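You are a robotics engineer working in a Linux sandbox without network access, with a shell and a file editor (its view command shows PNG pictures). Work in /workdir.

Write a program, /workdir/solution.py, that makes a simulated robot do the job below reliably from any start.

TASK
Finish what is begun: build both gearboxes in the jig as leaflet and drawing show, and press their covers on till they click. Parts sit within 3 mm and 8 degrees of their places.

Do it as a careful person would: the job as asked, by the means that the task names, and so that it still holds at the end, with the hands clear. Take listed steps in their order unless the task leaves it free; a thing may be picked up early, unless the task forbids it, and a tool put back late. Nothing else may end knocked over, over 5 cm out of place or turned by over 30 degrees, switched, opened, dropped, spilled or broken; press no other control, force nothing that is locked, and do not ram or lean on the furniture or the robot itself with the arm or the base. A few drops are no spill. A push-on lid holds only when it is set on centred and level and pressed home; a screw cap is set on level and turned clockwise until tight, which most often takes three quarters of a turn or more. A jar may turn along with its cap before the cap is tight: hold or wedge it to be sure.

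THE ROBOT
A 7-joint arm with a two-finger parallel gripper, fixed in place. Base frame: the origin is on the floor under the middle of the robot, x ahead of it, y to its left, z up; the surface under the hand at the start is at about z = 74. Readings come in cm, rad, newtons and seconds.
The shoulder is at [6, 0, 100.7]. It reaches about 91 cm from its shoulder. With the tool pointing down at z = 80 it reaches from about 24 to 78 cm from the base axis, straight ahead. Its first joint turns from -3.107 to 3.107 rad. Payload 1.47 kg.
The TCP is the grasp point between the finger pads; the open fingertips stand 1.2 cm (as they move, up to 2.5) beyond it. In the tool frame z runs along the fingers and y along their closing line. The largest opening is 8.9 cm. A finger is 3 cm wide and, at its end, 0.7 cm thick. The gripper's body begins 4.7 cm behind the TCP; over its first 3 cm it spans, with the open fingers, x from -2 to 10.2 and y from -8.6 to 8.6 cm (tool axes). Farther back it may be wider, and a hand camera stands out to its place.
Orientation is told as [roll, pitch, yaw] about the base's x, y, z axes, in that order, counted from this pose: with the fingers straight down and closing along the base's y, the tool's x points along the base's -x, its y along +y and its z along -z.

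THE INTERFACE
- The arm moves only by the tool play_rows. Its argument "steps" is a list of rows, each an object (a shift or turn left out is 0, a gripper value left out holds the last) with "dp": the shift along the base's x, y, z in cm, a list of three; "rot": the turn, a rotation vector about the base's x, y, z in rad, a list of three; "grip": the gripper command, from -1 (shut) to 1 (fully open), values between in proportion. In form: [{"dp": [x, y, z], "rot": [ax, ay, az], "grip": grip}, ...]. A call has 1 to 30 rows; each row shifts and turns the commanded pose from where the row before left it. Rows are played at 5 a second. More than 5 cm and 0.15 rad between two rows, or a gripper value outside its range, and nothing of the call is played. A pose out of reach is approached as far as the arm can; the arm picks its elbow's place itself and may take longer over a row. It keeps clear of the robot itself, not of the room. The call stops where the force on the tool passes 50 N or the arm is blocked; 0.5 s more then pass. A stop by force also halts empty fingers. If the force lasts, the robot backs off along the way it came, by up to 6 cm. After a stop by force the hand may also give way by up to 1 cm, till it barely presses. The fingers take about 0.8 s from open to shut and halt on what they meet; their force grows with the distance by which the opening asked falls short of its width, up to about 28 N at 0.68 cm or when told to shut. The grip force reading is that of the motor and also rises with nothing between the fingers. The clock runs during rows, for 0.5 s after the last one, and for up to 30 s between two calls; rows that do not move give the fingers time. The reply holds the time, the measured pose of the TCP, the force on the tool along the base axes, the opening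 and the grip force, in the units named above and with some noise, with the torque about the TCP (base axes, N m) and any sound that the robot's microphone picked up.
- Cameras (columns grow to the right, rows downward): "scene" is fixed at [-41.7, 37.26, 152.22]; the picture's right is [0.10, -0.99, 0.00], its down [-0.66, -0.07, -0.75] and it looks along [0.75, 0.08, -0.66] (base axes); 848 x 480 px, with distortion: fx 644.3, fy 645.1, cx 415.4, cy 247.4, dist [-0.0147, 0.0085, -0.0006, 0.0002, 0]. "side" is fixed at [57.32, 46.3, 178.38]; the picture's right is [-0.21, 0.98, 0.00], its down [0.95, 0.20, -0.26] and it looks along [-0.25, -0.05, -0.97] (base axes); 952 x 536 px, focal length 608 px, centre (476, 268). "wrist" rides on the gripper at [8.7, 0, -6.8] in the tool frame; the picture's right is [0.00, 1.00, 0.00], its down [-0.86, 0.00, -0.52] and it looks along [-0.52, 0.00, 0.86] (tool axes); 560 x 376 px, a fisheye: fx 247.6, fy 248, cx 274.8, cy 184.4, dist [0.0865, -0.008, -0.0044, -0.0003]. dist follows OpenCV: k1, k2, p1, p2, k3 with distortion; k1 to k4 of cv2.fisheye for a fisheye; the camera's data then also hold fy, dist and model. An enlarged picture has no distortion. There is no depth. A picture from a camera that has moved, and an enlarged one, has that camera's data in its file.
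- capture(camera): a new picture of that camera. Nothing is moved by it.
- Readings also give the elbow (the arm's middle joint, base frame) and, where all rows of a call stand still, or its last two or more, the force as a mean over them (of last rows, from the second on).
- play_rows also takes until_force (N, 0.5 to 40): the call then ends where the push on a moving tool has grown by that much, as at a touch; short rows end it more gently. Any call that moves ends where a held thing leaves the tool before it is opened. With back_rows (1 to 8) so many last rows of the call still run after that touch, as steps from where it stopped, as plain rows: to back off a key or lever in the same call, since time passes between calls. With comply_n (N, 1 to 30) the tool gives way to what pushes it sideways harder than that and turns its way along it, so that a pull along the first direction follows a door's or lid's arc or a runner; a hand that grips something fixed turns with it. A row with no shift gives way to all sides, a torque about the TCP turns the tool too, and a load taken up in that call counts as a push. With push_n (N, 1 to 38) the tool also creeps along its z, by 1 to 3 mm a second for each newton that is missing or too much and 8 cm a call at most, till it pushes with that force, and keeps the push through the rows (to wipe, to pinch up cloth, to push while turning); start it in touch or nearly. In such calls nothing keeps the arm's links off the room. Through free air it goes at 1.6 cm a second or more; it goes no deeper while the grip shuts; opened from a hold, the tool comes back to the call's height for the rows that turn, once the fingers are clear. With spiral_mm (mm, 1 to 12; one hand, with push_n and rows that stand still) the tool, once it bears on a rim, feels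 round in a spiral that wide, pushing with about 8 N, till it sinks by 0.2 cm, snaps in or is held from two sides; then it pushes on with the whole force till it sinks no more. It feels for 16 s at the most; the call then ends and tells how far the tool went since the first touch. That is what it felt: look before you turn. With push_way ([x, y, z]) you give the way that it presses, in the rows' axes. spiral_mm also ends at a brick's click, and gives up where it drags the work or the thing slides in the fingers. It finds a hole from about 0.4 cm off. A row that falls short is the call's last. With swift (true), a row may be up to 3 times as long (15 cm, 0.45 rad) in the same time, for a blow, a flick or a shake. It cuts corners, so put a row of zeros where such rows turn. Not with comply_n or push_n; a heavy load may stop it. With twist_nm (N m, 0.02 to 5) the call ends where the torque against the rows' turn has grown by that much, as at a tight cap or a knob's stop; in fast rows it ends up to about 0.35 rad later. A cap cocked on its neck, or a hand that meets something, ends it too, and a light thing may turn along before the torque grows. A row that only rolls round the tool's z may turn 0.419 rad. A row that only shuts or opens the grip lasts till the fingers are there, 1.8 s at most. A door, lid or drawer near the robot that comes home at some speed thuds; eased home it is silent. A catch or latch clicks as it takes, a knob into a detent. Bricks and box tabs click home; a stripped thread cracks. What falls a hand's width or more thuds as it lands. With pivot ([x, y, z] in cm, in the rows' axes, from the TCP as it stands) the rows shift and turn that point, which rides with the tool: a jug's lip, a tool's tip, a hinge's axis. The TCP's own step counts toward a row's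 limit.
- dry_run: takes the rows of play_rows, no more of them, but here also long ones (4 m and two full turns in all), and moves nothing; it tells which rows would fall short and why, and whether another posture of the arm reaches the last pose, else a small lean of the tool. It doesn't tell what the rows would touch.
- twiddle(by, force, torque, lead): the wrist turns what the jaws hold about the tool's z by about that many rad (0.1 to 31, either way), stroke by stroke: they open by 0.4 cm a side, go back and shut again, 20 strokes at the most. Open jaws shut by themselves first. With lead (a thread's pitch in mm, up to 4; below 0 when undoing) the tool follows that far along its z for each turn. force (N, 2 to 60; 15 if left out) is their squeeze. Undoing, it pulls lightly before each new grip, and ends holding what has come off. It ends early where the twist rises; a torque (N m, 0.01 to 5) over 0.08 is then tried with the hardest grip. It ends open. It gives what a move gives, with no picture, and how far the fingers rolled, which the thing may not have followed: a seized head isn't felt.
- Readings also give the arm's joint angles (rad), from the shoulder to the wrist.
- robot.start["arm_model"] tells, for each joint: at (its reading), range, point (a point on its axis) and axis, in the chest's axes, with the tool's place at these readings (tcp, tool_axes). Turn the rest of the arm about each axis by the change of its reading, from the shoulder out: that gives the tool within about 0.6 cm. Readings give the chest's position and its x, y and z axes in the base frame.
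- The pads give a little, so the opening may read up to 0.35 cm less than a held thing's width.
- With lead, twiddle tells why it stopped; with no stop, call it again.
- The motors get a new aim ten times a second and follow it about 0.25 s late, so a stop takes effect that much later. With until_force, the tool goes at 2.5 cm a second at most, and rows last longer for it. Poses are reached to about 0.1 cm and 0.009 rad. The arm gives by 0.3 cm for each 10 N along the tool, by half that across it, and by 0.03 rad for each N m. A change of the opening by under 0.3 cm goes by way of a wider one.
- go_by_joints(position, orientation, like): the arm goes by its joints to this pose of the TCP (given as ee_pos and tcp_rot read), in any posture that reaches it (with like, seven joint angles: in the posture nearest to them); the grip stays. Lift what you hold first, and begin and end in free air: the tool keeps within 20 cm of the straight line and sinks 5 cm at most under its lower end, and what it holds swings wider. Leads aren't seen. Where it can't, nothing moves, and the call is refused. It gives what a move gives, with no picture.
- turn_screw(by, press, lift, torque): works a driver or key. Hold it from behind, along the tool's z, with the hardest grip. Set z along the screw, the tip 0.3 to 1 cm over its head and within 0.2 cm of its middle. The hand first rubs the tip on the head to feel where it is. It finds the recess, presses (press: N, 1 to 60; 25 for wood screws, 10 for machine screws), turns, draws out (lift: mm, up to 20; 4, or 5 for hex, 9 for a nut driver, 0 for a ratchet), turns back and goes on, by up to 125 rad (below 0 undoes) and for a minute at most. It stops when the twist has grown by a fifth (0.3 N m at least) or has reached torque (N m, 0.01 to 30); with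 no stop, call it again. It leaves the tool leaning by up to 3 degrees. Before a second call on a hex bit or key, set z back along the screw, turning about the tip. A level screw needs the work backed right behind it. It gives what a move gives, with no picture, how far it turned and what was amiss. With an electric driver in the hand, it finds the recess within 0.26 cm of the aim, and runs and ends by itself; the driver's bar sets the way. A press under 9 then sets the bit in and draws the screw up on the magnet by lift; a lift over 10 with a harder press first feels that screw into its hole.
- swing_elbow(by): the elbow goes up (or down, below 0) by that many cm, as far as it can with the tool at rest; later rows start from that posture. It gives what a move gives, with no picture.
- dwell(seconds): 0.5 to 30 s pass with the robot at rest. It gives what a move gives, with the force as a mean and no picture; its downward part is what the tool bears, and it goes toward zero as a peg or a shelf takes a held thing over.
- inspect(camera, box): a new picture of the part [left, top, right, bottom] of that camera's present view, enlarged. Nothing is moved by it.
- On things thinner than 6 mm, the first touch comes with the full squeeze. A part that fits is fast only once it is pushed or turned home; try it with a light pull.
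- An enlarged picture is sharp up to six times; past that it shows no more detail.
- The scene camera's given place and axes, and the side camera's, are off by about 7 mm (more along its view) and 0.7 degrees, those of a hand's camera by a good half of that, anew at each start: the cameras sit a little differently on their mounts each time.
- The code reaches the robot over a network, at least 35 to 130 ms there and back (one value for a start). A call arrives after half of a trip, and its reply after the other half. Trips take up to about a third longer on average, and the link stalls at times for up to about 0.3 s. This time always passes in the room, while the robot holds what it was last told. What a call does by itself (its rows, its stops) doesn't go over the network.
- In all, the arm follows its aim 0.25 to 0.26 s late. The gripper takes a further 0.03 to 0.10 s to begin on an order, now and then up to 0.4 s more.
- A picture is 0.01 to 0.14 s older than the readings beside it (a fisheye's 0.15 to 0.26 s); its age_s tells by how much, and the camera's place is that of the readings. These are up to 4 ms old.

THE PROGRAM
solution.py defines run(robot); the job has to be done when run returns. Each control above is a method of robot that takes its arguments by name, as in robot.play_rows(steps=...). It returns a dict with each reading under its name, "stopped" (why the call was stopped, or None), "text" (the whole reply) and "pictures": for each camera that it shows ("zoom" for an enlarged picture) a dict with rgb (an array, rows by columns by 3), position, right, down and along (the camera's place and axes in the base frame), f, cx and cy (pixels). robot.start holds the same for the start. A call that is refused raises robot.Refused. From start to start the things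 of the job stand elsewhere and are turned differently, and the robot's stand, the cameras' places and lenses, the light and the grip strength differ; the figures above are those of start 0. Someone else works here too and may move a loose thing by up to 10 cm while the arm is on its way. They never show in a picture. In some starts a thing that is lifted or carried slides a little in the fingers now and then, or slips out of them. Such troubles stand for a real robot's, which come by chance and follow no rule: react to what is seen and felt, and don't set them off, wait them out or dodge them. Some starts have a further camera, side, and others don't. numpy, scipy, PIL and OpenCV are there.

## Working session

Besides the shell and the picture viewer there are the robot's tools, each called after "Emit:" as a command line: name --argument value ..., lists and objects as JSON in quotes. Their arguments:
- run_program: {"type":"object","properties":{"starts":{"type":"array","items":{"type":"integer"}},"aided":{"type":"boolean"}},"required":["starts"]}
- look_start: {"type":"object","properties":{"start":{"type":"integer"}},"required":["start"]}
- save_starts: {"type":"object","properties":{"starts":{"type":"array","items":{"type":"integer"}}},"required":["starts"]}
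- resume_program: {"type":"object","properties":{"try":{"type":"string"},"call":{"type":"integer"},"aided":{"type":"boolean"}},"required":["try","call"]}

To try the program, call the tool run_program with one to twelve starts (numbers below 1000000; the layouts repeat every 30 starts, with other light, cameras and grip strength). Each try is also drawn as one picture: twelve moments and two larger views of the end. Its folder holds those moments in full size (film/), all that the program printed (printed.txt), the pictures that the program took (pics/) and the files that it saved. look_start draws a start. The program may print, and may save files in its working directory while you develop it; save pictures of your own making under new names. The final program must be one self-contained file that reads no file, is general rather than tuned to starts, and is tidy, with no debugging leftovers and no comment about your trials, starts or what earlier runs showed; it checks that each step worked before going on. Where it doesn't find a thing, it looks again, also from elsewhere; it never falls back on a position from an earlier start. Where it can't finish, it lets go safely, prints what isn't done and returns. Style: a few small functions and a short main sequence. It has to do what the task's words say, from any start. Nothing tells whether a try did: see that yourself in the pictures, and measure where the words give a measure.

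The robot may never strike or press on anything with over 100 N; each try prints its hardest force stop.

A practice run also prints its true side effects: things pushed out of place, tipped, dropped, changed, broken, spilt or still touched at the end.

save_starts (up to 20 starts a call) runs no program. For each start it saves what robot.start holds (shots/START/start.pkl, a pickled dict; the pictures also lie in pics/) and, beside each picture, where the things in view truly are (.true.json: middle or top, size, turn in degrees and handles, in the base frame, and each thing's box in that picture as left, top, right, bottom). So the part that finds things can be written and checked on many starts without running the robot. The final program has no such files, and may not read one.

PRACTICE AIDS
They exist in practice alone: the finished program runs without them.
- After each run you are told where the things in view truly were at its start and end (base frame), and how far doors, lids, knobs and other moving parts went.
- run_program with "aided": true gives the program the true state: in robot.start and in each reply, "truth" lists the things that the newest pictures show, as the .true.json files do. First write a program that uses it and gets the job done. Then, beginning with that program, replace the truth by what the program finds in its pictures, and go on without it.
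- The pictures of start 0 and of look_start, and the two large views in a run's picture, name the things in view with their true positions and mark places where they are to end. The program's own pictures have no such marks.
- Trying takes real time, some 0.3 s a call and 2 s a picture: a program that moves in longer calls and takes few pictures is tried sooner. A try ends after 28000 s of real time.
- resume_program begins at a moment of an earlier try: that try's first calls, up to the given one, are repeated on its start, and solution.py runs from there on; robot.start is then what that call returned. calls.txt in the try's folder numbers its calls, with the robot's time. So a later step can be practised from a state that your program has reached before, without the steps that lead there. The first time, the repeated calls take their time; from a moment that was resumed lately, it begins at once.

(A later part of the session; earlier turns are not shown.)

```bash
cd /workdir && cat src/20_calibrate.py src/30_fit.py
```

```text
# ---------------------------------------------------------------- the tray, and the camera's place on the hand

def spot_tray(view):
    """The misfit and rough frame of the blue patch that is most like the tray."""
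    sheet = Sheet(Pose((40, 10, TABLE_Z + TRAY_TOP)), (110, 170), 0.3)
    blue = ndimage.binary_closing(blueness(view.sample(sheet.points)) > 0.38)
    best = (np.inf, None)
    for outline in outlines(blue):
        middle, length, width, turn = long_box(outline)
        misfit = np.abs(np.array([length, width]) * sheet.step / TRAY_SIZE - 1).sum()
        misfit += 1 - cv2.contourArea(outline) / max(length * width, 1)
        if misfit < best[0]:
            frame = sheet.pose(middle, turn).at_height(TABLE_Z)
            faces_robot = frame.R[:, 1] @ (frame.p - SHOULDER) < 0
            best = (misfit, frame @ Pose.of(yaw=np.pi * faces_robot))
    return best


def screw_pixels(view, tray):
    """Pairs of a screw's place on the tray and its pixel, for the screws that show clearly."""
    sheet = Sheet(tray.shifted(TRAY_SCREWS[0, 2] * UP), np.add(TRAY_SIZE, 3), 0.025)
    blue = cv2.GaussianBlur(blueness(view.sample(sheet.points)), None, 1)
    labels, _ = ndimage.label(blue < np.median(blue[blue > 0.38]) - 0.25)
    pairs = []
    for label, area in enumerate(np.bincount(labels.ravel()) * sheet.step ** 2):
        if 0.2 < area < 0.55:
            middle, axes, _ = cv2.fitEllipse(cv2.convexHull(outlines(labels == label)[0]))
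            spot = sheet.pose(middle).p
            gaps = np.linalg.norm(tray(TRAY_SCREWS) - spot, axis=1)
            if gaps.min() < 1.3 and max(axes) < 1.35 * min(axes):
                pairs.append((TRAY_SCREWS[gaps.argmin()], view.project(spot)))
    return pairs


def solve_mount(views, tray):
    """The hand camera's true place on its mount and the tray's frame, from views of its screws."""
    sightings = [(view, *pair) for view in views for pair in screw_pixels(view, tray)]
    if len(sightings) < 12:
        return None

    def unpack(x):
        return Pose().nudged(x[:6]), tray @ Pose.of(x[6], x[7], yaw=x[8])

    def misses(x):
        fix, frame = unpack(x)
        return np.concatenate([View(view.picture, fix).project(frame(screw)) - pixel
                               for view, screw, pixel in sightings])

    result = least_squares(misses, np.zeros(9), loss="soft_l1")
    return unpack(result.x) if np.median(np.abs(result.fun)) < 1.5 else None


def find_tray(hand):
    """The tray's rough frame: from the pictures of the start, or else from looks round the table."""
    views = [View(picture) for picture in hand.robot.start["pictures"].values()]
    for angle in np.radians((45, 0, 75, -35)):
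        misfit, tray = min(map(spot_tray, views), key=lambda pair: pair[0])
        if misfit < 1.2:
            hand.go(Pose(tray((0, -5, 0))).at_height(hand.aim.p[2]), tray @ Pose.of(3, -2, 18))
            misfit, tray = spot_tray(hand.look())
            if misfit < 0.4:
                return tray
        hand.go(hand.aim.at_height(105), Pose.of(*SHOULDER[:2], yaw=angle) @ Pose.of(38, 0, 105, yaw=-np.pi / 2))
        views = [hand.look(), View(hand.robot.capture(camera="scene")["pictures"]["scene"])]
    raise Trouble("the tray of wheels wasn't found")


def calibrate(hand):
    """Looks at the tray's screws from both sides, corrects the hand camera, and gives the tray's frame."""
    tray, views = find_tray(hand), []
    for rise in (0, 2, 4):
        for yaw, way in ((np.pi, -1), (0, 1)):
            hand.go(Pose(tray((8, -8, 14)), hand.aim.R), tray @ Pose.of(8, -8, 14, yaw=yaw))
            for x, (ahead, height) in itertools.product((-8.8 * way, 8.8 * way), ((0, 11), (6, 7))):
                hand.go(tray @ Pose.of(x + way * ahead, -1, height + rise, yaw=yaw))
                views.append(hand.zoom(tray(box((x - 0.8, x + 0.8), (-5.8, 5.8), (TRAY_TOP,)))))
        solution = solve_mount(views, tray)
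        if solution:
            hand.fix, tray = solution
            return tray
    raise Trouble("the tray's screws weren't seen well enough to set the hand camera by")


# ---------------------------------------------------------------- matching shapes to pictures

FLAT, FREE = [0, 1, 5], [0, 1, 2, 3, 4, 5]


class Sight:
    """A view drawn on a sheet, read as how well each cell matches a colour: -1 to 1, or 0 if it can't tell."""

    def __init__(self, view, sheet, table_colour):
        self.eye, self.sheet, self.maps = view.camera.p, sheet, {}
        rgb = view.sample(sheet.points)
        self.tones = np.log(rgb / table_colour * TABLE_TINT + 0.03) @ TONE_AXES
        rays = (sheet.points - self.eye) @ view.camera.R
        above_fingers = rays[..., 1] < 0.07 * rays[..., 2]
        self.seen = above_fingers & ndimage.binary_erosion(rgb.any(2))
        self.free = self.seen.copy()

    def __getitem__(self, colour):
        if colour not in self.maps:
            low, high = np.array(COLOURS[colour], np.float32).T
            margin = (np.minimum(self.tones - low, high - self.tones) / COLOUR_BLUR).min(2)
            self.maps[colour] = np.clip(margin, -np.float32(self.seen), np.float32(self.free))
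        return self.maps[colour]

    def draw(self, shape, pose, border=0):
        """A window on the sheet and, in it, the number (from 1) of the piece that each cell shows."""
        rays = pose(shape.corners) - self.eye
        cells = self.sheet.cells(self.eye + rays * (self.sheet.frame.p[2] - self.eye[2]) / rays[:, 2:])
        size = np.array(self.seen.shape[::-1])
        low = np.clip(cells.min(0) - border, 0, size - 1).astype(int)
        high = np.clip(cells.max(0) + border + 2, low + 1, size).astype(int)
        labels = np.zeros((high - low)[::-1], np.uint8)
        pieces = np.split(((cells - low) * 16).astype(np.int32), shape.splits)
        for piece in np.argsort(-np.linalg.norm(pose(shape.middles) - self.eye, axis=1)):
            cv2.fillConvexPoly(labels, cv2.convexHull(pieces[piece]), int(piece) + 1, cv2.LINE_8, 4)
        return np.s_[low[1]:high[1], low[0]:high[0]], labels

    def account_for(self, shape, pose):
        """Keeps the cells that show this thing from speaking for another."""
        window, labels = self.draw(shape, pose, 4)
        for piece, colour in enumerate(shape.colours, 1):
            shown = ndimage.binary_dilation(labels == piece, iterations=3) & (self[colour][window] > -0.9)
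            self.free[window][shown] = False
        self.maps = {}

    def match(self, shape, pose):
        """The summed match of the cells that the shape covers at this pose."""
        window, labels = self.draw(shape, pose)
        scale = (self.eye[2] - pose.p[2]) / (self.eye[2] - self.sheet.frame.p[2])
        return scale ** 2 * sum(self[colour][window][labels == piece].sum() for piece, colour in enumerate(shape.colours, 1))

    def scan(self, shape, turn):
        """The pose with this turn at which the shape matches best, anywhere on the sheet."""
        pose = self.sheet.frame @ turn
        (rows, columns), labels = self.draw(shape, pose)
        colours = np.array(["", *shape.colours])[labels]
        answer = sum(cv2.filter2D(self[colour], -1, np.float32(colours == colour), borderType=cv2.BORDER_CONSTANT)
                     for colour in set(shape.colours))
        middle = [(span.start + span.stop) // 2 for span in (columns, rows)]
        return pose.shifted(self.sheet.pose(cv2.minMaxLoc(answer)[3]).p - self.sheet.pose(middle).p)


def match(sights, shape, pose):
    return sum(sight.match(shape, pose) for sight in sights)


def likeness(sights, shape, pose):
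    """About 1 if the colours are right all over the shape and stop at its outline."""
    sums = np.zeros(4)
    for sight in sights:
        window, labels = sight.draw(shape, pose, 8)
        rim = ndimage.binary_dilation(labels, iterations=7) & ~ndimage.binary_dilation(labels, iterations=3)
        sums += (sight.match(shape, pose), sight.seen[window][labels > 0].sum(),
                 sight[shape.colours[0]][window][rim].sum(), sight.seen[window][rim].sum())
    return min(sums[0] / (sums[1] + 100), 0.3 - sums[2] / (sums[3] + 100))


def fit(sights, shape, pose, freedoms, reach, trials):
    """The match and the pose nearby at which the shape matches the sights best."""
    scale = np.eye(6)[freedoms] * np.r_[1, 1, 1, [1 / shape.radius] * 3]

    def misfit(x):
        trial = pose.nudged(x @ scale)
        return -match(sights, shape, trial) if -0.5 < trial.p[2] - TABLE_Z < 4.5 else 1e9

    simplex = np.vstack([np.zeros(len(scale)), reach * np.eye(len(scale))])
    result = minimize(misfit, simplex[0], method="Nelder-Mead",
                      options=dict(initial_simplex=simplex, maxfev=trials, xatol=0.004, fatol=np.inf))
    return -result.fun, pose.nudged(result.x @ scale)


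def best_fit(sights, shape, guesses, freedoms):
    """Fits ever fewer of the guesses ever more finely."""
    fits = [(match(sights, shape, pose), pose) for pose in guesses]
    for keep, reach, trials in ((len(freedoms) ** 2, 0.3, 15), (3, -0.2, 30), (1, 0.1, 40), (1, -0.05, 40)):
        fits = sorted(fits, key=lambda pair: -pair[0])[:keep]
        fits = [fit(sights, shape, pose, freedoms, reach, trials * len(freedoms)) for _, pose in fits]
    return fits[0][1]


def turns(rolls=(0,), pitches=(0,), step=20):
    """All the ways to lie with these rolls and pitches (in degrees)."""
    return [Pose.of(roll=roll, yaw=yaw) @ Pose.of(pitch=pitch)
            for roll, pitch, yaw in np.radians(box(rolls, pitches, range(0, 360, step)))]


def spot(sights, shape, ways, height):
    """Where, in views from afar, the shape most likely is; None if nothing is like it."""
    guesses = [sight.scan(shape, way.shifted((height - sight.sheet.frame.p[2]) * UP))
               for sight in sights if sight[shape.colours[0]].max() > 0 for way in ways]
    pose = best_fit(sights, shape, guesses, FLAT) if guesses else None
    return pose if pose and max(likeness([sight], shape, pose) for sight in sights) > 0.05 else None


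def account_for(sights, shape, pose):
    for sight in sights:
        sight.account_for(shape, pose)


def by_notches(views, housing):
    """The housing's pose, shifted along it to where the pictures show the edges of its notches."""
    shifts, contrast = np.arange(-0.15, 0.33, 0.005), 0
    edges = np.add.outer([kind.seat[0] for kind in LEAFLET_ORDER if kind.on_axle], (-NOTCH / 2, NOTCH / 2)).ravel()
    for view, side in itertools.product(views, (-0.97, 0.97)):
        wall = Sheet(housing @ Pose.of(0, side, JIG_TOP), (5, 0.24), 0.01)
        profile = np.log(view.sample(wall.points).mean((0, 2)) + 8)
        slope = np.sqrt(np.abs(ndimage.gaussian_filter1d(profile, 2, order=1)))
        contrast += np.interp(np.add.outer(shifts, edges), np.linspace(-2.5, 2.5, len(slope)), slope).sum(1)
    return housing @ Pose.of(shifts[contrast.argmax()])
```

```bash
cd /workdir && cat src/40_bench.py
```

```text
# ---------------------------------------------------------------- what is where on the bench

BOARD_SLOPE = 1 / np.tan(np.radians(19))
CORRIDOR_Y = -5.0
CAMERA = np.array([-8.7, 0, 6.8])
FLIP = Pose.of(yaw=np.pi)
SWEEPS = ((range(-9, 60, 21), -7), (range(-19, 70, 17), 0), (range(-14, 70, 19), -13))


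def hand_points(opening, shut):
    """Points of the hand's underside, with all that the fingers sweep in shutting; the origin is at the tips."""
    pad = opening / 2
    side = np.vstack([box(np.linspace(-1.6, 1.6, 13), np.linspace(shut / 2, pad + 0.8, 8), (0, 0.3, 0.8, 1.5, 3)),
                      box((-0.9, 0, 0.9), (pad + 1.1, pad + 1.4), (0.85, 2.5, 4)), box((-0.6, 0.6), (pad + 4.2,), (7,)),
                      box((-3, 0, 3), (0, 5.1), (7.2, 10, 14)), box((-10.7, -7, 5.7), (0, 1.4), (9, 12.6)),
                      box((-6, 0, 6), (0, 6), (18, 24, 30))])
    return np.vstack([side, side * (1, -1, 1)])


def tilt(kind, pose):
    """How far the part is from lying as it does in its seat."""
    return abs(np.arcsin(pose.R[2, 1])) if kind.round else np.arccos(np.clip(pose.R[2, 2], -1, 1))


def tidied(kind, pose):
    """Of the poses in which the part looks the same, the most upright."""
    if kind.round:
        return Pose.of(*pose.p, roll=np.arcsin(pose.R[2, 1]), yaw=np.arctan2(-pose.R[0, 1], pose.R[1, 1]))
    return pose @ Pose.of(roll=np.pi) if kind in (MOTOR, COVER) and pose.R[2, 2] < 0 else pose


def resting_heights(kind):
    return TABLE_Z - kind.shape.corners[:, 2].min() + np.array([0, TRAY_TOP])


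class Bench:
    """Knows where things lie and how high they stand, and brings the hand there."""

    def __init__(self, hand):
        self.hand, self.tray = hand, calibrate(hand)
        self.plan = Sheet(self.tray @ Pose.of(20, -2), (130, 60), 0.1)
        self.forks = [self.tray @ fork for fork in FORKS]
        self.jig, self.parts = None, []
        views = []
        for xs, y in SWEEPS:
            views += self.sweep(xs, y)
            self.map_table(views)
            sights = self.read_from_afar(views)
            self.jig = spot(sights, JIG, [Pose.of(yaw=yaw) for yaw in np.radians(range(-90, 90, 15))], TABLE_Z)
            if self.jig:
                break
        else:
            raise Trouble("the jig wasn't found")
        self.housings = [self.find_housing(self.jig @ pocket) for pocket in POCKETS]
        self.list_parts(sights)

    def list_parts(self, sights):
        """Notes roughly where the parts lie, the largest first; each wheel gets the fork that is most like it."""
        account_for(sights, JIG, self.jig)
        forks = list(self.forks)
        for kind in sorted(2 * LEAFLET_ORDER, key=lambda kind: (kind is STEP, -kind.shape.radius)):
            if kind.on_axle:
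                fork, flip = max(itertools.product(forks, (Pose(), FLIP)),
                                 key=lambda way: match(sights, kind.shape, way[0] @ way[1]))
                forks.remove(fork)
                pose = fork @ flip
            else:
                pose = spot(sights, kind.shape, turns(), resting_heights(kind)[0])
            if pose:
                account_for(sights, kind.shape, pose)
            self.parts.append(Part(kind, pose or self.jig, lost=pose is None))

    def others(self, part):
        """The shapes and poses of the jig and of the other parts whose places are known."""
        things = [(other.kind.shape, other.pose) for other in self.parts if other is not part and not other.lost]
        return things + [(JIG, self.jig)] * bool(self.jig)

    # -- room and ways

    def map_table(self, views):
        """Notes the table's colour and outline, and the boards that lean at its back."""
        strip = Sheet(self.tray @ Pose.of(0, -11), (20, 8), 0.2)
        colours = np.vstack([view.sample(strip.points).reshape(-1, 3) for view in views])
        self.table_colour = np.median(colours[colours.any(1)], 0)
        wood = paper = False
        for view in views:
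            sight = Sight(view, self.plan, self.table_colour)
            wood, paper = wood | (sight["table"] > 0), paper | (sight["white"] > 0)
        wood = ndimage.binary_opening(wood, np.ones((5, 60)))
        table = cv2.fillConvexPoly(np.zeros(wood.shape, np.uint8), cv2.convexHull(max(outlines(wood), key=len)), 1)
        paper = ndimage.binary_opening(paper, iterations=2) & (self.tray.inverse()(self.plan.points)[..., 1] > 0)
        labels, _ = ndimage.label(paper)
        paper &= np.bincount(labels.ravel())[labels] * self.plan.step ** 2 > 15
        depth = np.cumsum(ndimage.binary_opening(np.maximum.accumulate(paper), np.ones((1, 25))), 0)
        self.ground = np.float32(TABLE_Z + depth * self.plan.step * BOARD_SLOPE)
        self.on_table = (table > 0) & ~ndimage.binary_dilation(depth, iterations=2)

    def relief(self, part):
        """The height of the highest other thing over each cell of the plan."""
        heights = np.zeros_like(self.ground)
        pieces = [pose(piece) for shape, pose in [(TRAY, self.tray), *self.others(part)] for piece in shape.pieces]
        for piece in sorted(pieces, key=lambda piece: piece[:, 2].max()):
            cv2.fillConvexPoly(heights, cv2.convexHull(self.plan.cells(piece).round().astype(np.int32)), piece[:, 2].max())
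        return np.maximum(heights, self.ground)

    def headroom(self, points, heights):
        return (points[:, 2] - self.plan.read(heights, points)).min()

    def travel(self, goal, height=CRUISE_Z):
        """Goes over everything to above goal; it turns, and passes the boards, only well in front of them."""
        hand = self.hand
        ends = [pose.at_height(max(height, pose.p[2])) for pose in (hand.aim, goal)]
        depths = [self.tray.inverse()(pose.p)[1] for pose in ends]
        if abs(wrist_yaw(goal) - hand.yaw) > 0.3 or max(depths) > 3.5 and np.linalg.norm(ends[0].p - ends[1].p) > 10:
            ends[1:1] = [pose.shifted(min(0, CORRIDOR_Y - y) * self.tray.R[:, 1]) for pose, y in zip(ends, depths)]
        return hand.go(*ends)

    def travel_empty(self, goal):
        """The same for an empty hand, whose arm is first put in a good posture."""
        hand = self.hand
        if abs(hand.reading["joint angles"][2]) > 0.7:
            self.travel(self.tray @ Pose.of(np.clip(self.tray.inverse()(hand.aim.p)[0], 0, 35), -10, 16))
            hand.unwind()
        return self.travel(goal)

    def viewpoints(self, target, height, angles):
        """Hand poses that show the target at these angles (ahead, aside) from under the camera."""
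        body = hand_points(self.hand.opening + 1, 0) - 3 * UP
        eyes = [height * np.r_[-np.tan(np.radians(pair)), 1] for pair in angles]
        for lean, rise, turn in itertools.product((0, 0.2, 0.4, 0.6), (1, 1.3), sorted(range(-6, 6), key=abs)):
            frame = leaning(target, lean) @ Pose.of(yaw=self.hand.yaw + turn * np.pi / 6)
            poses = [frame @ Pose(rise * eye - CAMERA) for eye in eyes]
            if all(in_reach(pose) and self.headroom(pose(body), self.ground) > 2.5 for pose in poses):
                return poses
        return []

    # -- looking

    def sweep(self, xs, y):
        """Pictures of the table from high up, two at each of these places along it."""
        views = []
        for x in xs:
            poses = [leaning(self.tray((x, y, 0)), lean) @ Pose.of(z=20, yaw=self.tray.yaw) for lean in (0, 0.15, 0.3)]
            for pose in [pose for pose in poses if in_reach(pose)][:1]:
                self.travel_empty(pose)
                views += [self.hand.zoom(pose(box((-14, 10), span, (-20,))), rest=span[0] < -9) for span in ((-22, 2), (-2, 22))]
        return views

    def read(self, view, sheet, things=()):
        """The view as a sight in which the boards, the floor and these things are accounted for."""
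        sight = Sight(view, sheet, self.table_colour)
        rays = sheet.points - sight.eye
        sight.free &= self.plan.read(self.on_table, sight.eye + rays * (TABLE_Z - sight.eye[2]) / rays[..., 2:])
        for shape, pose in things:
            sight.account_for(shape, pose)
        return sight

    def read_from_afar(self, views, things=()):
        sights = []
        for view in views:
            along = view.camera.R[:, 2]
            middle = view.camera.p + along * (TABLE_Z + 1 - view.camera.p[2]) / along[2]
            sights.append(self.read(view, Sheet(Pose(middle, self.tray.R), (27, 27), 0.1), things))
        return sights

    def close_up(self, target, sheet, height):
        """Three enlarged pictures of the sheet, from round the target."""
        views = []
        for pose in self.viewpoints(target, height, ((3, 0), (24, 21), (24, -21))):
            self.hand.go(pose) if views else self.travel_empty(pose)
            views.append(self.hand.zoom(sheet.points[::20, ::20].reshape(-1, 3)))
        return views

    def fit_housing(self, views, guesses):
        """The housing's pose, if the views show it clearly."""
        sheet = Sheet(guesses[0].shifted(JIG_TOP * UP), (14, 5), 0.03)
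        sights = [self.read(view, sheet, [(part.kind.shape, part.pose) for part in self.parts
                                          if part.kind is RACK and not part.lost]) for view in views]
        pose = best_fit(sights, HOUSING, guesses, FLAT)
        return by_notches(views, pose) if likeness(sights, HOUSING, pose) > 0.3 else None

    def find_housing(self, pocket):
        sheet = Sheet(pocket.shifted(JIG_TOP * UP), (14, 5), 0.03)
        for height in (15, 18):
            pose = self.fit_housing(self.close_up(sheet.frame.p, sheet, height), [pocket, pocket @ FLIP])
            if pose:
                return pose
        raise Trouble("a housing wasn't found in the jig")

    def measure(self, sights, part, guess, least):
        """The part's pose in close sights: near the guess if it lies there, or else any; None if it isn't seen."""
        kind, shape = part.kind, part.kind.shape
        if not part.lost:
            pose = best_fit(sights, shape, [best_fit(sights, shape, [guess, guess @ FLIP], FLAT)], FREE)
            pose = tidied(kind, pose)
            if tilt(kind, pose) < 0.3 and abs(pose.p[2] - guess.p[2]) < 0.45 and likeness(sights, shape, pose) > 1.4 * least:
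                return pose
        guesses = [sights[0].scan(shape, way) for way in turns(kind.rolls, kind.pitches)]
        guesses = [pose.at_height(TABLE_Z + z) for pose in guesses for z in np.arange(0.5, 3.6, 0.5)]
        pose = tidied(kind, best_fit(sights, shape, guesses, FREE))
        floor = TABLE_Z + 1.1 * (np.abs(self.jig.inverse()(pose.p)[:2]) < (6, 4)).all()
        return pose if likeness(sights, shape, pose) > least and pose.p[2] > floor + 0.05 else None

    def at_rest(self, sights, kind, pose):
        """The pose made exact, if the part lies in a fork or flat on the table or the tray."""
        if kind.on_axle:
            for fork in (fork @ flip for fork in self.forks for flip in (Pose(), FLIP)):
                miss = (fork.inverse() @ pose).minus(Pose())
                if (np.abs(miss) < (0.15, 0.7, 0.17, 0.15, 0.1, 0.1)).all():
                    return fork @ Pose.of(y=miss[1])
            return pose
        level = best_fit(sights, kind.shape, [Pose.of(*pose.p[:2], z, yaw=pose.yaw) for z in resting_heights(kind)], FLAT)
        return level if match(sights, kind.shape, level) > 0.93 * match(sights, kind.shape, pose) else pose

    def examine(self, part, guess):
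        """Looks closely for the part where it is guessed to be, and at a housing under it; tells whether it is there."""
        kind, reach = part.kind, part.kind.shape.radius + 1.7
        under = [n for n, housing in enumerate(self.housings) if (np.abs(housing.inverse()(guess.p)[:2]) < (7, 2.2)).all()]
        sheet = Sheet(Pose(guess.p, self.tray.R), (2 * reach, 2 * reach), 0.03)
        shown = Sheet(self.housings[under[0]].shifted(JIG_TOP * UP), (14, 7), 0.03) if under else sheet
        views = self.close_up(guess.p, shown, 11 + 0.8 * reach)
        sights = [self.read(view, sheet, self.others(part)) for view in views]
        pose = self.measure(sights, part, guess, 0.15 if under else 0.3) if views else None
        if pose is None:
            return False
        part.pose, part.lost = pose if under else self.at_rest(sights, kind, pose), False
        for n in under:
            self.housings[n] = self.fit_housing(views, [self.housings[n]]) or self.housings[n]
        return True

    def find(self, part):
        """Finds the part: where it was last, else near there, else anywhere on the table."""
        if not part.lost and self.examine(part, part.pose):
            return
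        part.lost, kind = True, part.kind
        x, y, _ = self.tray.inverse()(part.pose.p)
        for xs, y in (([x + 2], min(y, 0)), *SWEEPS):
            sights = self.read_from_afar(self.sweep(xs, y), self.others(part))
            for _ in range(3 * bool(sights)):
                guess = spot(sights, kind.shape, turns(kind.rolls[::2], kind.pitches[::4], 30), TABLE_Z + 1)
                if guess is None:
                    break
                if self.examine(part, guess):
                    return
                account_for(sights, kind.shape, guess)
        raise Trouble(f"a {kind.name} wasn't found")
```

```bash
cd /workdir && cat src/50_plan.py src/60_job.py
```

```text
# ---------------------------------------------------------------- choosing how to grip

APPROACH_GAP, RELEASE_GAP, SQUEEZE = 1.0, 0.6, 0.5
RELEASE_Z = TABLE_Z + JIG_TOP + 0.08


@dataclass
class Move:
    """Where the fingertips take a part and let it go, how wide it is there, and where it is to end."""
    pick: Pose
    release: Pose
    width: float
    goal: Pose
    rough: bool = False    # the part may turn in the fingers as they shut


def tool_at(tips, width):
    return tips.backed(tip_depth(max(width, 1.6)))


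def room(bench, tips, width, gap, heights):
    """How far the hand is above things with its tips there; very negative if it can't get there."""
    if not in_reach(tool_at(tips, width)):
        return -np.inf
    return bench.headroom(tips(hand_points(width + gap, width)), heights)


def seating_move(bench, part, seat):
    """The move straight to the seat, if the part lies level and there is room for its usual grip."""
    kind, heights = part.kind, bench.relief(part)
    holds = [Pose.of(*kind.tips, yaw=flip) for flip in (0, np.pi)] if tilt(kind, part.pose) < 0.1 else []
    for hold in sorted(holds, key=lambda hold: sum(abs(wrist_yaw(end @ hold) - wrist_yaw(bench.tray)) for end in (part.pose, seat))):
        pick, release = part.pose @ hold, seat @ hold
        release = release.at_height(max(release.p[2], RELEASE_Z))
        if room(bench, pick, kind.width, APPROACH_GAP, heights) > 0.05 < room(bench, release, kind.width, RELEASE_GAP, bench.ground):
            return Move(pick, release, kind.width, seat)
    return None


def pinches(part, cloud, axes, pitches):
    """The cost, the tips' pose and the width of each way to pinch the part along one of these axes."""
    stride = max(0.2, part.kind.shape.radius / 10)
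    for axis, pitch in itertools.product(axes, np.radians(pitches)):
        ahead = np.cross(axis, UP) / np.hypot(*axis[:2])
        frame = Pose(part.pose.p, np.c_[ahead, axis, np.cross(ahead, axis)]) @ Pose.of(pitch=pitch)
        x, y, z = (frame.inverse() @ part.pose)(cloud).T
        for shift, tip in itertools.product(np.arange(x.min() - 1.2, x.max() + 1.2, stride), np.arange(z.min(), z.max(), 0.1)):
            inside = np.minimum(1.5 - np.abs(x - shift), z - tip)
            if inside.max() > 0.2:
                low, high = y[inside > -0.1].min(), y[inside > -0.1].max()
                depth = min(inside[y < low + 0.02].max(), inside[y > high - 0.02].max())
                if depth > 0.2 and high - low < 7:
                    cost = 3 * max(0, 0.5 - depth) + 0.3 * abs(pitch) + 0.1 * abs(shift) + 0.4 * (high - low < 0.6)
                    yield cost, frame @ Pose((shift, (low + high) / 2, tip)), high - low


def clear_place(bench, part, heights):
    """The nearest place on the bare table, in easy reach, with room all round the part."""
    space = ndimage.distance_transform_edt(bench.on_table & (heights <= TABLE_Z)) * bench.plan.step
    points = bench.plan.points
    span = np.linalg.norm(points - SHOULDER, axis=2)
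    costs = (np.linalg.norm(points - part.pose.p, axis=2) + 10 * np.maximum(0, part.kind.shape.radius + 4 - space)
             + 99 * ((span < 45) | (span > 65) | (bench.tray.inverse()(points)[..., 1] > CORRIDOR_Y)))
    return points.reshape(-1, 3)[costs.argmin()]


def set_downs(bench, part, cloud, hold, width, heights, place, forks):
    """The cost and the tips' pose for setting the held part down as level as can be: in a fork, or at the place."""
    kind = part.kind
    for pitch in sorted(np.radians(range(-60, 61, 5)), key=lambda pitch: tilt(kind, Pose.of(pitch=pitch) @ hold) + 0.1 * abs(pitch)):
        lying = Pose.of(pitch=pitch) @ hold
        for fork in forks if tilt(kind, lying) < 0.12 else []:
            turned = Pose.of(pitch=pitch, yaw=fork.yaw - lying.yaw)
            tips = turned.shifted(fork.p - turned(hold.p))
            drop = max(0.05, 0.1 - room(bench, tips, width, RELEASE_GAP, heights))
            if drop < 0.4:
                yield drop + 0.3 * abs(pitch), tips.shifted(drop * UP)
                return
        for yaw in ((part.pose @ hold.inverse()).yaw, bearing(Pose(place)) - np.pi):
            turned = Pose.of(pitch=pitch, yaw=yaw)
            tips = turned.shifted(place - turned(hold.p) * (1, 1, 0) - (lying(cloud)[:, 2].min() - 0.05) * UP)
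            drop = max(0, 0.1 - room(bench, tips, width, RELEASE_GAP, heights))
            if drop < 0.6:
                yield 2 * kind.on_axle + 2 * tilt(kind, lying) + drop + 0.3 * abs(pitch), tips.shifted(drop * UP)
                return


def staging_move(bench, part, chance):
    """The best move that brings an awkward part to where, and nearer to how, its usual grip needs it."""
    shape, heights = part.kind.shape, bench.relief(part)
    cloud = np.vstack([filled(piece, shape.radius / 12) for piece in shape.pieces])
    place, best = clear_place(bench, part, heights), (np.inf, None)
    forks = [fork @ flip for fork in sorted(bench.forks, key=lambda fork: np.linalg.norm(fork.p - part.pose.p))
             if part.kind.on_axle and bench.plan.read(heights, fork.p) < fork.p[2] for flip in (Pose(), FLIP)]
    own_axes = [axis for axis in (*part.pose.R.T, *-part.pose.R.T) if abs(axis[2]) < 0.3]
    any_axes = [(bench.tray @ way).R[:, 1] for way in turns(step=15)]
    for rough, axes, pitches in ((False, own_axes, range(-45, 46, 15)), (True, any_axes, (0, -25, 25))):
        ways = [(cost + chance(), *rest) for cost, *rest in pinches(part, cloud, axes, pitches)]
        for cost, pick, width in sorted(ways, key=lambda way: way[0]):
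            if cost < best[0] and room(bench, pick, width, APPROACH_GAP, heights) > 0.05:
                hold = pick.inverse() @ part.pose
                for extra, release in set_downs(bench, part, cloud, hold, width, heights, place, forks[:4 * (not rough)]):
                    if cost + extra < best[0]:
                        best = (cost + extra, Move(pick, release, width, release @ hold, rough))
        if best[1]:
            return best[1]
    return None


# ---------------------------------------------------------------- the job

def holds(hand, move):
    return max(0.1, 0 if move.rough else move.width - 0.35) < hand.width < move.width + 0.3


def withdraw(hand, opening):
    """Opens, and draws the fingers straight out."""
    hand.open_to(opening)
    hand.go(hand.aim.backed(1.5), step=0.6)


def pick(bench, move, height):
    """Grips the part; gives the tool's pose for letting it go, or None if the fingers didn't close on it."""
    hand, grasp = bench.hand, tool_at(move.pick, move.width)
    hand.opening = move.width + APPROACH_GAP
    if bench.travel(grasp.backed(2.2), height) and hand.go(grasp.backed(2.2)) and hand.feel_to(grasp, 6):
        hand.settle(grasp, (0.1, 0.06, 0.05))
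        miss = (grasp.inverse() @ hand.pose).p
        hand.open_to(0.0 if move.rough else max(0.0, move.width - SQUEEZE), rows=5)
        if holds(hand, move):
            return tool_at(move.release, move.width) @ Pose.of(x=miss[0])
    withdraw(hand, move.width + APPROACH_GAP)
    return None


def carry(bench, part, move, to_seat):
    """Makes the move, and notes where the part should now be."""
    hand, height = bench.hand, CRUISE_Z + (0 if to_seat else part.kind.shape.radius / 2)
    release = pick(bench, move, height)
    if release is None:
        return
    arrived = (hand.go(hand.aim.shifted(1.2 * UP), step=0.5) and bench.travel(release, height)
               and hand.go(release.shifted(1.2 * UP)))
    if arrived and holds(hand, move):
        above = release.shifted(0.8 * UP * (part.kind is COVER or not to_seat))
        if hand.feel_to(above, 5):
            hand.settle(above, (0.025, 0.03, 0.05) if part.kind.on_axle else (0.05, 0.04, 0.06))
        if above.p[2] > release.p[2]:
            hand.feel_to(release, 5, step=0.15)
    part.pose = move.goal
    if np.linalg.norm((hand.pose.p - release.p)[:2]) > 0.5:
        part.pose, part.lost = hand.pose, True
        if holds(hand, move):
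            hand.feel_to(hand.aim.at_height(TABLE_Z + 2.7), 4)
    hand.open_to(move.width + RELEASE_GAP)
    if to_seat and part.kind.on_axle and not part.lost and abs(hand.pose.p[2] - release.p[2]) < 0.15:
        hand.open_to(move.width - 0.2)
    withdraw(hand, move.width + RELEASE_GAP)


def fingertips_on(bench, frame):
    """The tool's pose with its fingertips at the frame, the handier way round."""
    tools = [(frame @ flip).backed(tip_depth(bench.hand.opening)) for flip in (Pose(), FLIP)]
    return min(tools, key=lambda tool: abs(wrist_yaw(tool) - bench.hand.yaw) + 9 * (not in_reach(tool)))


def feel_height(bench, frame):
    """How far above the frame the fingertips are held up, when they are told to go a little below it."""
    hand, tool = bench.hand, fingertips_on(bench, frame)
    bench.travel(tool, tool.p[2] + 1.2)
    hand.go(tool.shifted(0.6 * UP))
    hand.go(tool.shifted(-0.15 * UP), step=0.15)
    return hand.pose.p[2] - tool.p[2]


def rub_in(bench, part, n):
    """Rubs a motor or an axle that may have caught on an edge toward its seat; tells whether it then feels down."""
    hand, housing, x = bench.hand, bench.housings[n], part.kind.seat[0]
    off = housing.inverse()(part.pose.p)[0] - x
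    if part.kind.on_axle:
        hand.opening, top, strokes = 1.55, Pose.of(x + 1, 0, JIG_TOP), np.copysign(0.5, off) * np.array([1, -1, 1])
    else:
        hand.opening, top, strokes = 0.4, Pose.of(x, 0, JIG_TOP + 0.6), np.copysign(0.25, off - 0.15) * np.array([1, -1])
    path = [fingertips_on(bench, housing @ top @ Pose.of(stroke, 0, 0.08)) for stroke in strokes]
    start = path[0].shifted(0.5 * UP)
    if not (bench.travel_empty(start) and hand.go(start.shifted(UP)) and hand.feel_to(start, 5) and hand.settle(start, 0.05)):
        return False
    hand.go(*path, step=0.1)
    height = feel_height(bench, housing @ top)
    hand.opening = 1.55
    return height - feel_height(bench, housing @ Pose.of(3.7, 0, JIG_TOP)) < 0.09


def press_home(bench, seat, heard):
    """Presses on the cover with the fingertips; tells whether it has clicked and lies at its height."""
    hand = bench.hand
    hand.opening = 0.8
    for x, force in ((-0.5, 12), (-3.5, 20), (3.5, 20), (-0.5, 30)):
        top = fingertips_on(bench, seat @ Pose.of(x, 0, 0.5))
        bench.travel(top, top.p[2] + 1.5)
        hand.go(top.shifted(0.7 * UP))
        hand.feel_to(top.shifted(-1.5 * UP), force, step=0.12)
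        gap = hand.pose.p[2] - top.p[2]
        hand.go(top.shifted(1.5 * UP))
        if abs(gap) < 0.15 and any("snap" in sound or "click" in sound for sound in hand.sounds[heard:]):
            return True
    return False


def is_seated(part, seat):
    """Whether both ends of the part, or of its axle, are plainly down where they belong."""
    lying = seat.inverse() @ part.pose
    ends = np.outer((1, -1), (0, 1.1, 0) if part.kind.on_axle else (1.5, 0, 0))
    misses = lying(ends) - ends
    along, up = {MOTOR: (0.1, 0.08), RACK: (0.25, 0.2), COVER: (0.25, 0.2)}.get(part.kind, (0.12, 0.15))
    return (np.abs(misses) < (along, 0.2, 0.4)).all() and misses[:, 2].max() < up and tilt(part.kind, lying) < 0.3


def is_nearly_seated(part, seat):
    """Whether the part is a motor or a wheel that lies in its seat or on the edges round it."""
    miss = (seat.inverse() @ part.pose).minus(Pose())
    return part.kind not in (RACK, COVER) and (np.abs(miss) < (0.6, 0.4, 0.5, 0.3, 0.5, 0.4)).all()


def install(bench, part, n):
    """Brings the part to its seat in housing n, and makes sure that it sits there."""
    rng, heard, rubs, felt_down = np.random.default_rng(0), len(bench.hand.sounds), 0, False
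    for attempt in range(ATTEMPTS):
        seat = bench.housings[n] @ Pose(part.kind.seat)
        if part.kind is COVER and not part.lost and is_seated(part, seat):
            if press_home(bench, seat, heard):
                return
            move = None
        else:
            bench.find(part)
            seat = bench.housings[n] @ Pose(part.kind.seat)
            if part.kind is not COVER and is_seated(part, seat) or felt_down and is_nearly_seated(part, seat):
                return
            if is_nearly_seated(part, seat) and rubs < 3:
                rubs, felt_down = rubs + 1, rub_in(bench, part, n)
                continue
            move = seating_move(bench, part, seat)
        aside = None if move else staging_move(bench, part, lambda: rng.random() * 0.1 * attempt)
        if move or aside:
            carry(bench, part, move or aside, to_seat=bool(move))
            rubs, felt_down = 0, False
    raise Trouble(f"a {part.kind.name} couldn't be brought to its seat")


def run(robot):
    hand = Hand(robot)
    hand.opening = 3.0
    steps = [(kind, n) for kind in LEAFLET_ORDER for n in range(len(POCKETS))]
    try:
        bench = Bench(hand)
        while steps:
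            kind, n = steps[0]
            install(bench, [part for part in bench.parts if part.kind is kind][n], n)
            steps.pop(0)
        print("Both gearboxes are built, and their covers have clicked on.")
    except (Trouble, robot.Refused) as trouble:
        print(f"Stopped, as {trouble}. Not done:", ", ".join(f"{kind.name} {n + 1}" for kind, n in steps))
    hand.go(hand.aim.at_height(max(hand.aim.p[2], TABLE_Z + 18)))
```

```bash
cd /workdir && ls dev runs/020_start0 && cat dev/mk.sh dev/rec.py dev/hooks.py dev/show.sh dev/t_list.py dev/st.py dev/ld.py; nproc
```

```text
dev:
aided1.py
brief.py
cal3.pkl
cal9.pkl
calls.py
corr3.npy
ev.sh
ev2.sh
exp_cal.py
exp_drop.py
exp_geo.py
exp_settle.py
geo.py
hooks.py
lay.py
ld.py
lib0.py
lib1.py
mk.sh
mont.py
ov.py
rec.py
res_snip.py
resume.py
show.sh
st.py
t_bias.py
t_cal.py
t_cal2.py
t_col.py
t_col2.py
t_fit1.py
t_fork.py
t_house.py
t_house2.py
t_in.py
t_lean.py
t_list.py
t_map.py
t_maps.py
t_over.py
t_pawl.py
t_seat.py

runs/020_start0:
calls.txt
film
film.png
ground.npz
log.txt
pics
printed.txt
rec.pkl
solution.py
states.pkl
cd /workdir; cat src/*.py dev/rec.py dev/hooks.py "$@" > solution.py; python3 -c "import solution"


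class Recorder:
    def __init__(s, robot):
        import pickle, time
        s.r, s.start, s.Refused, s.n = robot, robot.start, robot.Refused, 0
        s.f = open('rec.pkl', 'wb'); s.pickle = pickle; s.tag = ''; s.out = open('log.txt', 'w'); s.last = robot.start
    def log(s, *a): print(f'[{s.n} {s.last.get("time", 0):.0f}s]', *a, file=s.out, flush=True)
    def __getattr__(s, name):
        def call(**k):
            r = getattr(s.r, name)(**k); s.n += 1
            if 'ee_pos' in r: s.last = r
            if r.get('pictures'): s.lastpic = r
            d = {a: b for a, b in r.items() if a != 'pictures'}
            pics = {c: {a: b for a, b in p.items() if a != 'rgb'} for c, p in r.get('pictures', {}).items()}
            s.pickle.dump(dict(n=s.n, name=name, args=k, reply=d, pics=pics, tag=s.tag, pose=(s.last['ee_pos'], s.last['tcp_rot'], s.last['grip_width'])), s.f); s.f.flush()
            if name == 'play_rows' and (r['stopped'] or 'heard' in r['text'] or 'out of reach' in r['text']):
                s.log('   #', r['stopped'], 'OUT OF REACH' * ('out of reach' in r['text']), [l for l in r['text'].splitlines() if 'heard' in l], r['ee_pos'], r['grip_width'])
            return r
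        return call


import time as _time
np.set_printoptions(precision=2, suppress=True, linewidth=200)
_NAME = {'motor': 'can motor', 'rack': 'slide rack', 'cover': 'housing cover'}
_R = [None]
def L(*a): _R[0].log(*a)
def _truth(name, p):
    T = [t for t in getattr(_R[0], 'lastpic', {}).get('truth', []) if t['name'] == _NAME.get(name, name)] if 'lastpic' in _R[0].__dict__ else []
    return min(T, key=lambda t: np.linalg.norm(np.array(t['centre']) - p)) if T else None
def _wrap(owner, name, after=None, before=None):
    f = owner[name] if isinstance(owner, dict) else getattr(owner, name)
    def g(*a, **k):
        if before: before(*a, **k)
        t = _time.process_time(); r = f(*a, **k)
        if after: after(r, _time.process_time() - t, *a, **k)
        return r
    owner.__setitem__(name, g) if isinstance(owner, dict) else setattr(owner, name, g)
def _pp(b, p): return f"{b.jig.inverse()(p.p)} y{np.degrees(wrapped(p.yaw - b.jig.yaw)):.0f}"
def _state(b):
    import pickle
    P = lambda p: (p.p, p.R)
    d = dict(fix=P(b.hand.fix), tray=P(b.tray), jig=P(b.jig), housings=[P(h) for h in getattr(b, 'housings', [])], parts=[(p.kind.name, P(p.pose), p.lost) for p in b.parts], colour=b.table_colour, n=_R[0].n)
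    return d
def _dump(kind, b, **k):
    import pickle
    with open('states.pkl', 'ab') as f: pickle.dump(dict(kind=kind, **_state(b), **k), f)
def _a_meas(r, t, b, sights, part, guess, least):
    if r is None: L('  measure', part.kind.name, 'NONE', f'{t:.0f}s'); return
    tr = _truth(part.kind.name, r.p)
    L('  measure', part.kind.name, _pp(b, r), f'tilt {np.degrees(tilt(part.kind, r)):.0f} like {likeness(sights, part.kind.shape, r):.2f} {t:.0f}s',
      *([f"err {np.linalg.norm(r.p - tr['centre']):.1f} z{tr['centre'][2] - 74:.1f} t{tr['tilt']}"] if tr else []))
def _b_exam(b, part, guess):
    _R[0].tag = 'examine ' + part.kind.name; _dump('examine', b, part=b.parts.index(part), guess=(guess.p, guess.R))
    if part.lost: L('  EXAMINE lost', part.kind.name, _pp(b, guess))
def _a_house(r, t, b, views, guesses):
    tr = _truth('housing half', guesses[0].p)
    if r is None: L('  HOUSING none'); return
    L('  housing', _pp(b, r), f'{np.degrees(wrapped(r.yaw - b.tray.yaw)):.1f}', *([f"err {((r.p - tr['centre']) @ r.R)[:2]}"] if tr else []))
def _b_sweep(b, xs, y): _R[0].tag = 'sweep'; L('SWEEP' if b.parts else 'sweep', np.round(list(xs)), round(y))
def _a_list(r, t, b, sights):
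    import pickle
    pickle.dump((b.ground, b.on_table), open('ground.pkl', 'wb')) if False else np.savez_compressed('ground.npz', ground=b.ground, on_table=b.on_table)
    L('parts', f'{t:.0f}s', ' | '.join(f"{p.kind.name[:4]} {'LOST' if p.lost else np.round(b.jig.inverse()(p.pose.p)[:2], 1)}" for p in b.parts))
def _att(p): return np.degrees(Rotation.from_matrix(p.R).as_euler('xyz')).round()
def _b_carry(b, part, move, to_seat):
    _R[0].tag = 'carry'; _dump('carry', b, part=b.parts.index(part))
    if not to_seat: L('STAGE', part.kind.name, 'ROUGH' * move.rough, f'w {move.width:.2f} pick', _pp(b, move.pick), _att(move.pick)[:2], 'release', _pp(b, move.release), _att(move.release)[:2], f'tilt {np.degrees(tilt(part.kind, move.goal)):.0f}')
def _a_carry(r, t, b, part, move, to_seat):
    if part.lost: L('  DROPPED', part.kind.name, _pp(b, part.pose))
def _a_pick(r, t, b, move, height):
    if r is None: L('  PICK FAILED', b.hand.width, move.width)
def _a_seated(r, t, part, seat):
    m = part.pose.minus(seat)
    if np.linalg.norm(m[:3]) < 1.5: L('  seated' if r else '  NOT SEATED', part.kind.name, m[:3] @ seat.R, np.degrees(m[3:] @ seat.R).round())
def _a_stage(r, t, b, part, chance):
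    if r is None: L('NO MOVE', part.kind.name)
    if t > 10: L('  staging took', round(t))
_wrap(Bench, 'measure', _a_meas); _wrap(Bench, 'examine', before=_b_exam); _wrap(Bench, 'fit_housing', _a_house)
_wrap(Bench, 'sweep', before=_b_sweep); _wrap(Bench, 'list_parts', _a_list)
_wrap(Bench, 'find_housing', before=lambda b, p: (setattr(_R[0], 'tag', 'housing'), _dump('housing', b, pocket=(p.p, p.R))))
_wrap(Hand, 'unwind', lambda r, t, h: L('  unwind', h.reading['joint angles']))
_wrap(Hand, 'settle', lambda r, t, h, g, *a: None if r else L('  SETTLE failed', h.pose.minus(g)))
_G = globals()
_wrap(_G, 'carry', _a_carry, _b_carry); _wrap(_G, 'pick', _a_pick); _wrap(_G, 'is_seated', _a_seated); _wrap(_G, 'staging_move', _a_stage)
_wrap(_G, 'install', before=lambda b, part, n: L('install', part.kind.name, n))
_wrap(_G, 'press_home', lambda r, t, b, s, h: L('  pressed' if r else '  PRESS FAILED', b.hand.sounds[h:]))
_run = run
def run(robot):
    _R[0] = Recorder(robot); _R[0].tag = 'cal'
    try: _run(_R[0])
    finally: L('end', round(_time.process_time()))
_wrap(_G, 'rub_in', lambda r, t, b, part, n: L('  RUB', r, _HT[-2:]), lambda b, part, n: _dump('rub', b))
_HT = []
_wrap(_G, 'feel_height', lambda r, t, b, f: _HT.append(round(float(r), 2)))
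cd /workdir; for r in "$@"; do echo "== $r: $(cat $r/printed.txt | cut -c1-200)"; grep -v -e "  housing" -e "] parts" -e "] sweep" $r/log.txt | sed -e 's/stopped in row \([0-9]*\): /r\1 /' -e 's/the force on the tool changed by as much as was asked/FORCE/' -e 's/; the commanded pose[^[]*/ /' -e 's/\[\] //' | cut -c1-150; done
import sys,time; sys.path.insert(0,'/workdir/dev')
from st import *
m=mod()
for run in sys.argv[1:]:
    R=load(run); S=states(run); s=S[0]; b=bench(m,run,s); b.parts=[]
    n0=S[0]['n']; V=[m.View(r['pic'],b.fix) for r in R if 'file' in r and r['tag']=='sweep' and r['n']<=n0]
    t=time.time(); sights=b.read_from_afar(V); j=m.spot(sights,m.JIG,m.turns(step=15)[:12],74); print('jig',j.minus(b.jig),round(time.time()-t)); t=time.time()
    b.list_parts(sights); print(round(time.time()-t),' | '.join(f"{p.kind.name[:4]} {'LOST' if p.lost else np.round(b.jig.inverse()(p.pose.p)[:2], 1)} {np.degrees(m.wrapped(p.pose.yaw-b.jig.yaw)):.0f}" for p in b.parts))
import sys; sys.path.insert(0,'/workdir/dev')
from ld import *; from mont import mont; from ov import *
np.set_printoptions(precision=2,suppress=True,linewidth=200)
def states(run):
    S=[]
    with open(run+'/states.pkl','rb') as f:
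        while True:
            try: S.append(pickle.load(f))
            except EOFError: return S
def bench(m,run,s):
    P=lambda a:m.Pose(*a); K={k.name:k for k in m.LEAFLET_ORDER}
    b=m.Bench.__new__(m.Bench); b.tray=P(s['tray']); b.jig=P(s['jig']); b.housings=[P(h) for h in s['housings']]
    b.plan=m.Sheet(b.tray@m.Pose.of(20,-2),(130,60),.1); b.forks=[b.tray@f for f in m.FORKS]; b.table_colour=s['colour']
    b.parts=[m.Part(K[n],P(p),l) for n,p,l in s['parts']]; g=np.load(run+'/ground.npz'); b.ground=g['ground']; b.on_table=g['on_table']; b.fix=P(s['fix']); return b
def views(m,R,s,k=3):
    P=[r for r in R if 'file' in r and r['n']>s['n']][:k]; return [m.View(r['pic'],m.Pose(*s['fix'])) for r in P],(P[-1]['reply'].get('truth') if P else None)
NAME={'motor':'can motor','rack':'slide rack','cover':'housing cover'}
def near(T,name,p):
    c=[t for t in T if t['name']==NAME.get(name,name)]; return min(c,key=lambda t:np.linalg.norm(np.array(t['centre'])-p)) if c else None
import pickle,glob,json,cv2,numpy as np,os
def load(run):
    R=[]
    with open(run+'/rec.pkl','rb') as f:
        while True:
            try: R.append(pickle.load(f))
            except EOFError: break
    files=[x for x in sorted(glob.glob(run+'/pics/*.png'),key=lambda x:int(os.path.basename(x).split('_')[0])) if not os.path.basename(x).startswith('000_')]
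    k=len(files)-sum(len(r['pics']) for r in R)
    for r in R:
        for c,p in r['pics'].items():
            r['file']=files[k]; k+=1; r['pic']=Lazy(p); r['pic'].file=r['file']
    return R
class Lazy(dict):
    def __missing__(s,k):
        if k!='rgb': raise KeyError(k)
        s[k]=cv2.imread(s.file)[...,::-1].copy(); return s[k]
def mod():
    import types
    m=types.ModuleType('m'); src=''.join(open(f).read() for f in sorted(glob.glob('/workdir/src/*.py')))
    open('/tmp/all.py','w').write(src); exec(compile(src,'/tmp/all.py','exec'),m.__dict__); return m
2
```

```bash
cd /workdir && python dev/brief.py runs/020_start* | cut -c1-1200
```

```text
== 020_start0 [836 1402s] end 296 Stopped, as a rack couldn't be brought to its seat. Not done
    moto0 108:rubT[0.01,0.04] | moto1 135:touch 158:rubT[0.01,0.02] | crow1 252:rubF[0.18,0.01] 276:rubF[0.17,0.02] 297:rubF[0.15,0.02] 306:stage 314:PICK FAILED 343:rubF[0.17,0.03] 363:rubF[0.14,0.02] 383:rubF[0.18,0.01] 392:stage | step0 558:rubT[0.02,0.02] | step1 613:rubT[0.02,0.01] | rack0 693:stage 726:DROPPED 726:sweep 763:NO MOVE 772:NO MOVE 781:NO MOVE 790:ERR0.4 790:NO MOVE 799:NO MOVE 808:NO MOVE 817:NO MOVE 826:NO MOVE 835:NO MOVE
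== 020_start1 [207 375s] end 126 Stopped, as a motor wasn't found. Not done: motor 2, crown w
    init: 66 LOST moto | moto1 97:sweep 110:NONE 119:NONE 128:NONE 128:sweep 144:sweep 177:NONE 186:NONE 186:sweep
== 020_start10 [720 1241s] end 309 Stopped, as a rack couldn't be brought to its seat. Not done
    moto0 83:touch 98:touch 98:rubF[] 107:stage 142:touch | moto1 169:PICK FAILED 178:NONE 178:sweep 182:sweep | crow0 281:rubT[0.04,0.02] | stop1 419:rubT[0.02,0.02] | step0 474:rubT[0.03,0.02] | rack0 629:ERR0.4 629:NO MOVE 638:ERR0.4 638:NO MOVE 647:ERR0.4 647:NO MOVE 656:ERR0.4 656:NO MOVE 665:ERR0.4 665:NO MOVE 674:ERR0.4 674:NO MOVE 683:ERR0.4 683:NO MOVE 692:ERR0.4 692:NO MOVE 701:ERR0.4 701:NO MOVE 710:ERR0.4 710:NO MOVE 719:NO MOVE
== 020_start15 [895 1450s] end 246 Both gearboxes are built, and their covers have clicked on.
    init: 64 LOST moto moto | moto0 64:sweep 68:sweep 84:sweep 117:stage 153:touch 165:stage 171:PICK FAILED 180:stage 190:touch 191:touch 237:rubT[0.03,0.01] | moto1 246:sweep 250:sweep 266:sweep 290:sweep | crow1 423:rubT[0.02,0.0] | stop0 483:rubT[0.02,0.03] | stop1 543:rubT[0.01,0.02] | step0 595:rubT[0.01,0.02] | step1 648:rubT[0.02,0.01] | cam0 706:rubT[0.01,0.02] | rack0 756:stage
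== 020_start16 [689 1143s] end 195 Both gearboxes are built, and their covers have clicked on.
    init: 64 LOST moto | moto0 73:stage 146:rubT[0.0,0.02] | moto1 155:sweep 168:NONE 188:touch 200:stage 208:touch 209:touch 256:rubT[-0.01,0.0] | step0 452:rubT[0.03,0.03]
== 020_start22 [242 404s] end 119 Stopped, as a motor wasn't found. Not done: motor 2, crown w
    init: 64 LOST moto moto | moto0 64:sweep 68:sweep 84:sweep 117:stage | moto1 168:sweep 172:sweep 188:sweep 221:NONE 221:sweep
== 020_start3 [848 1347s] end 215 Both gearboxes are built, and their covers have clicked on.
    init: 68 LOST moto | moto0 77:stage | moto1 122:sweep 126:sweep 142:sweep 175:stage 207:touch | crow1 285:stage | stop1 411:rubT[0.01,0.02] | cam1 568:rubF[0.16,0.02] 587:rubF[0.14,0.01] 608:rubF[0.18,0.01] 617:stage | rack1 708:NONE 708:sweep 712:sweep 730:sweep
== 020_start4 [227 375s] end 103 Stopped, as a motor wasn't found. Not done: motor 2, crown w
    init: 64 LOST moto moto | moto0 64:sweep 68:sweep 84:sweep 117:stage | moto1 162:sweep 166:sweep 182:sweep 208:sweep
== 020_start6 [510 1063s] end 301 Stopped, as a motor couldn't be brought to its seat. Not don
    init: 93 LOST moto | moto0 102:NONE 102:sweep 106:sweep 122:sweep 155:ERR9.4 164:PICK FAILED 173:NONE 173:sweep 186:ERR9.4 194:PICK FAILED 203:NONE 203:sweep 216:ERR9.5 225:PICK FAILED 234:NONE 234:sweep 247:ERR9.5 256:PICK FAILED 265:NONE 265:sweep 278:ERR9.5
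== 020_start7 [364 711s] end 210 Stopped, as a motor couldn't be brought to its seat. Not don
    init: 66 LOST moto | moto0 106:stage 121:PICK FAILED 130:stage 138:PICK FAILED 150:touch 160:rubF[0.54,0.01] 169:stage 193:stage 237:touch 251:stage 265:touch 309:rubF[0.61,0.03] 333:rubF[0.4,0.04] 342:stage
```

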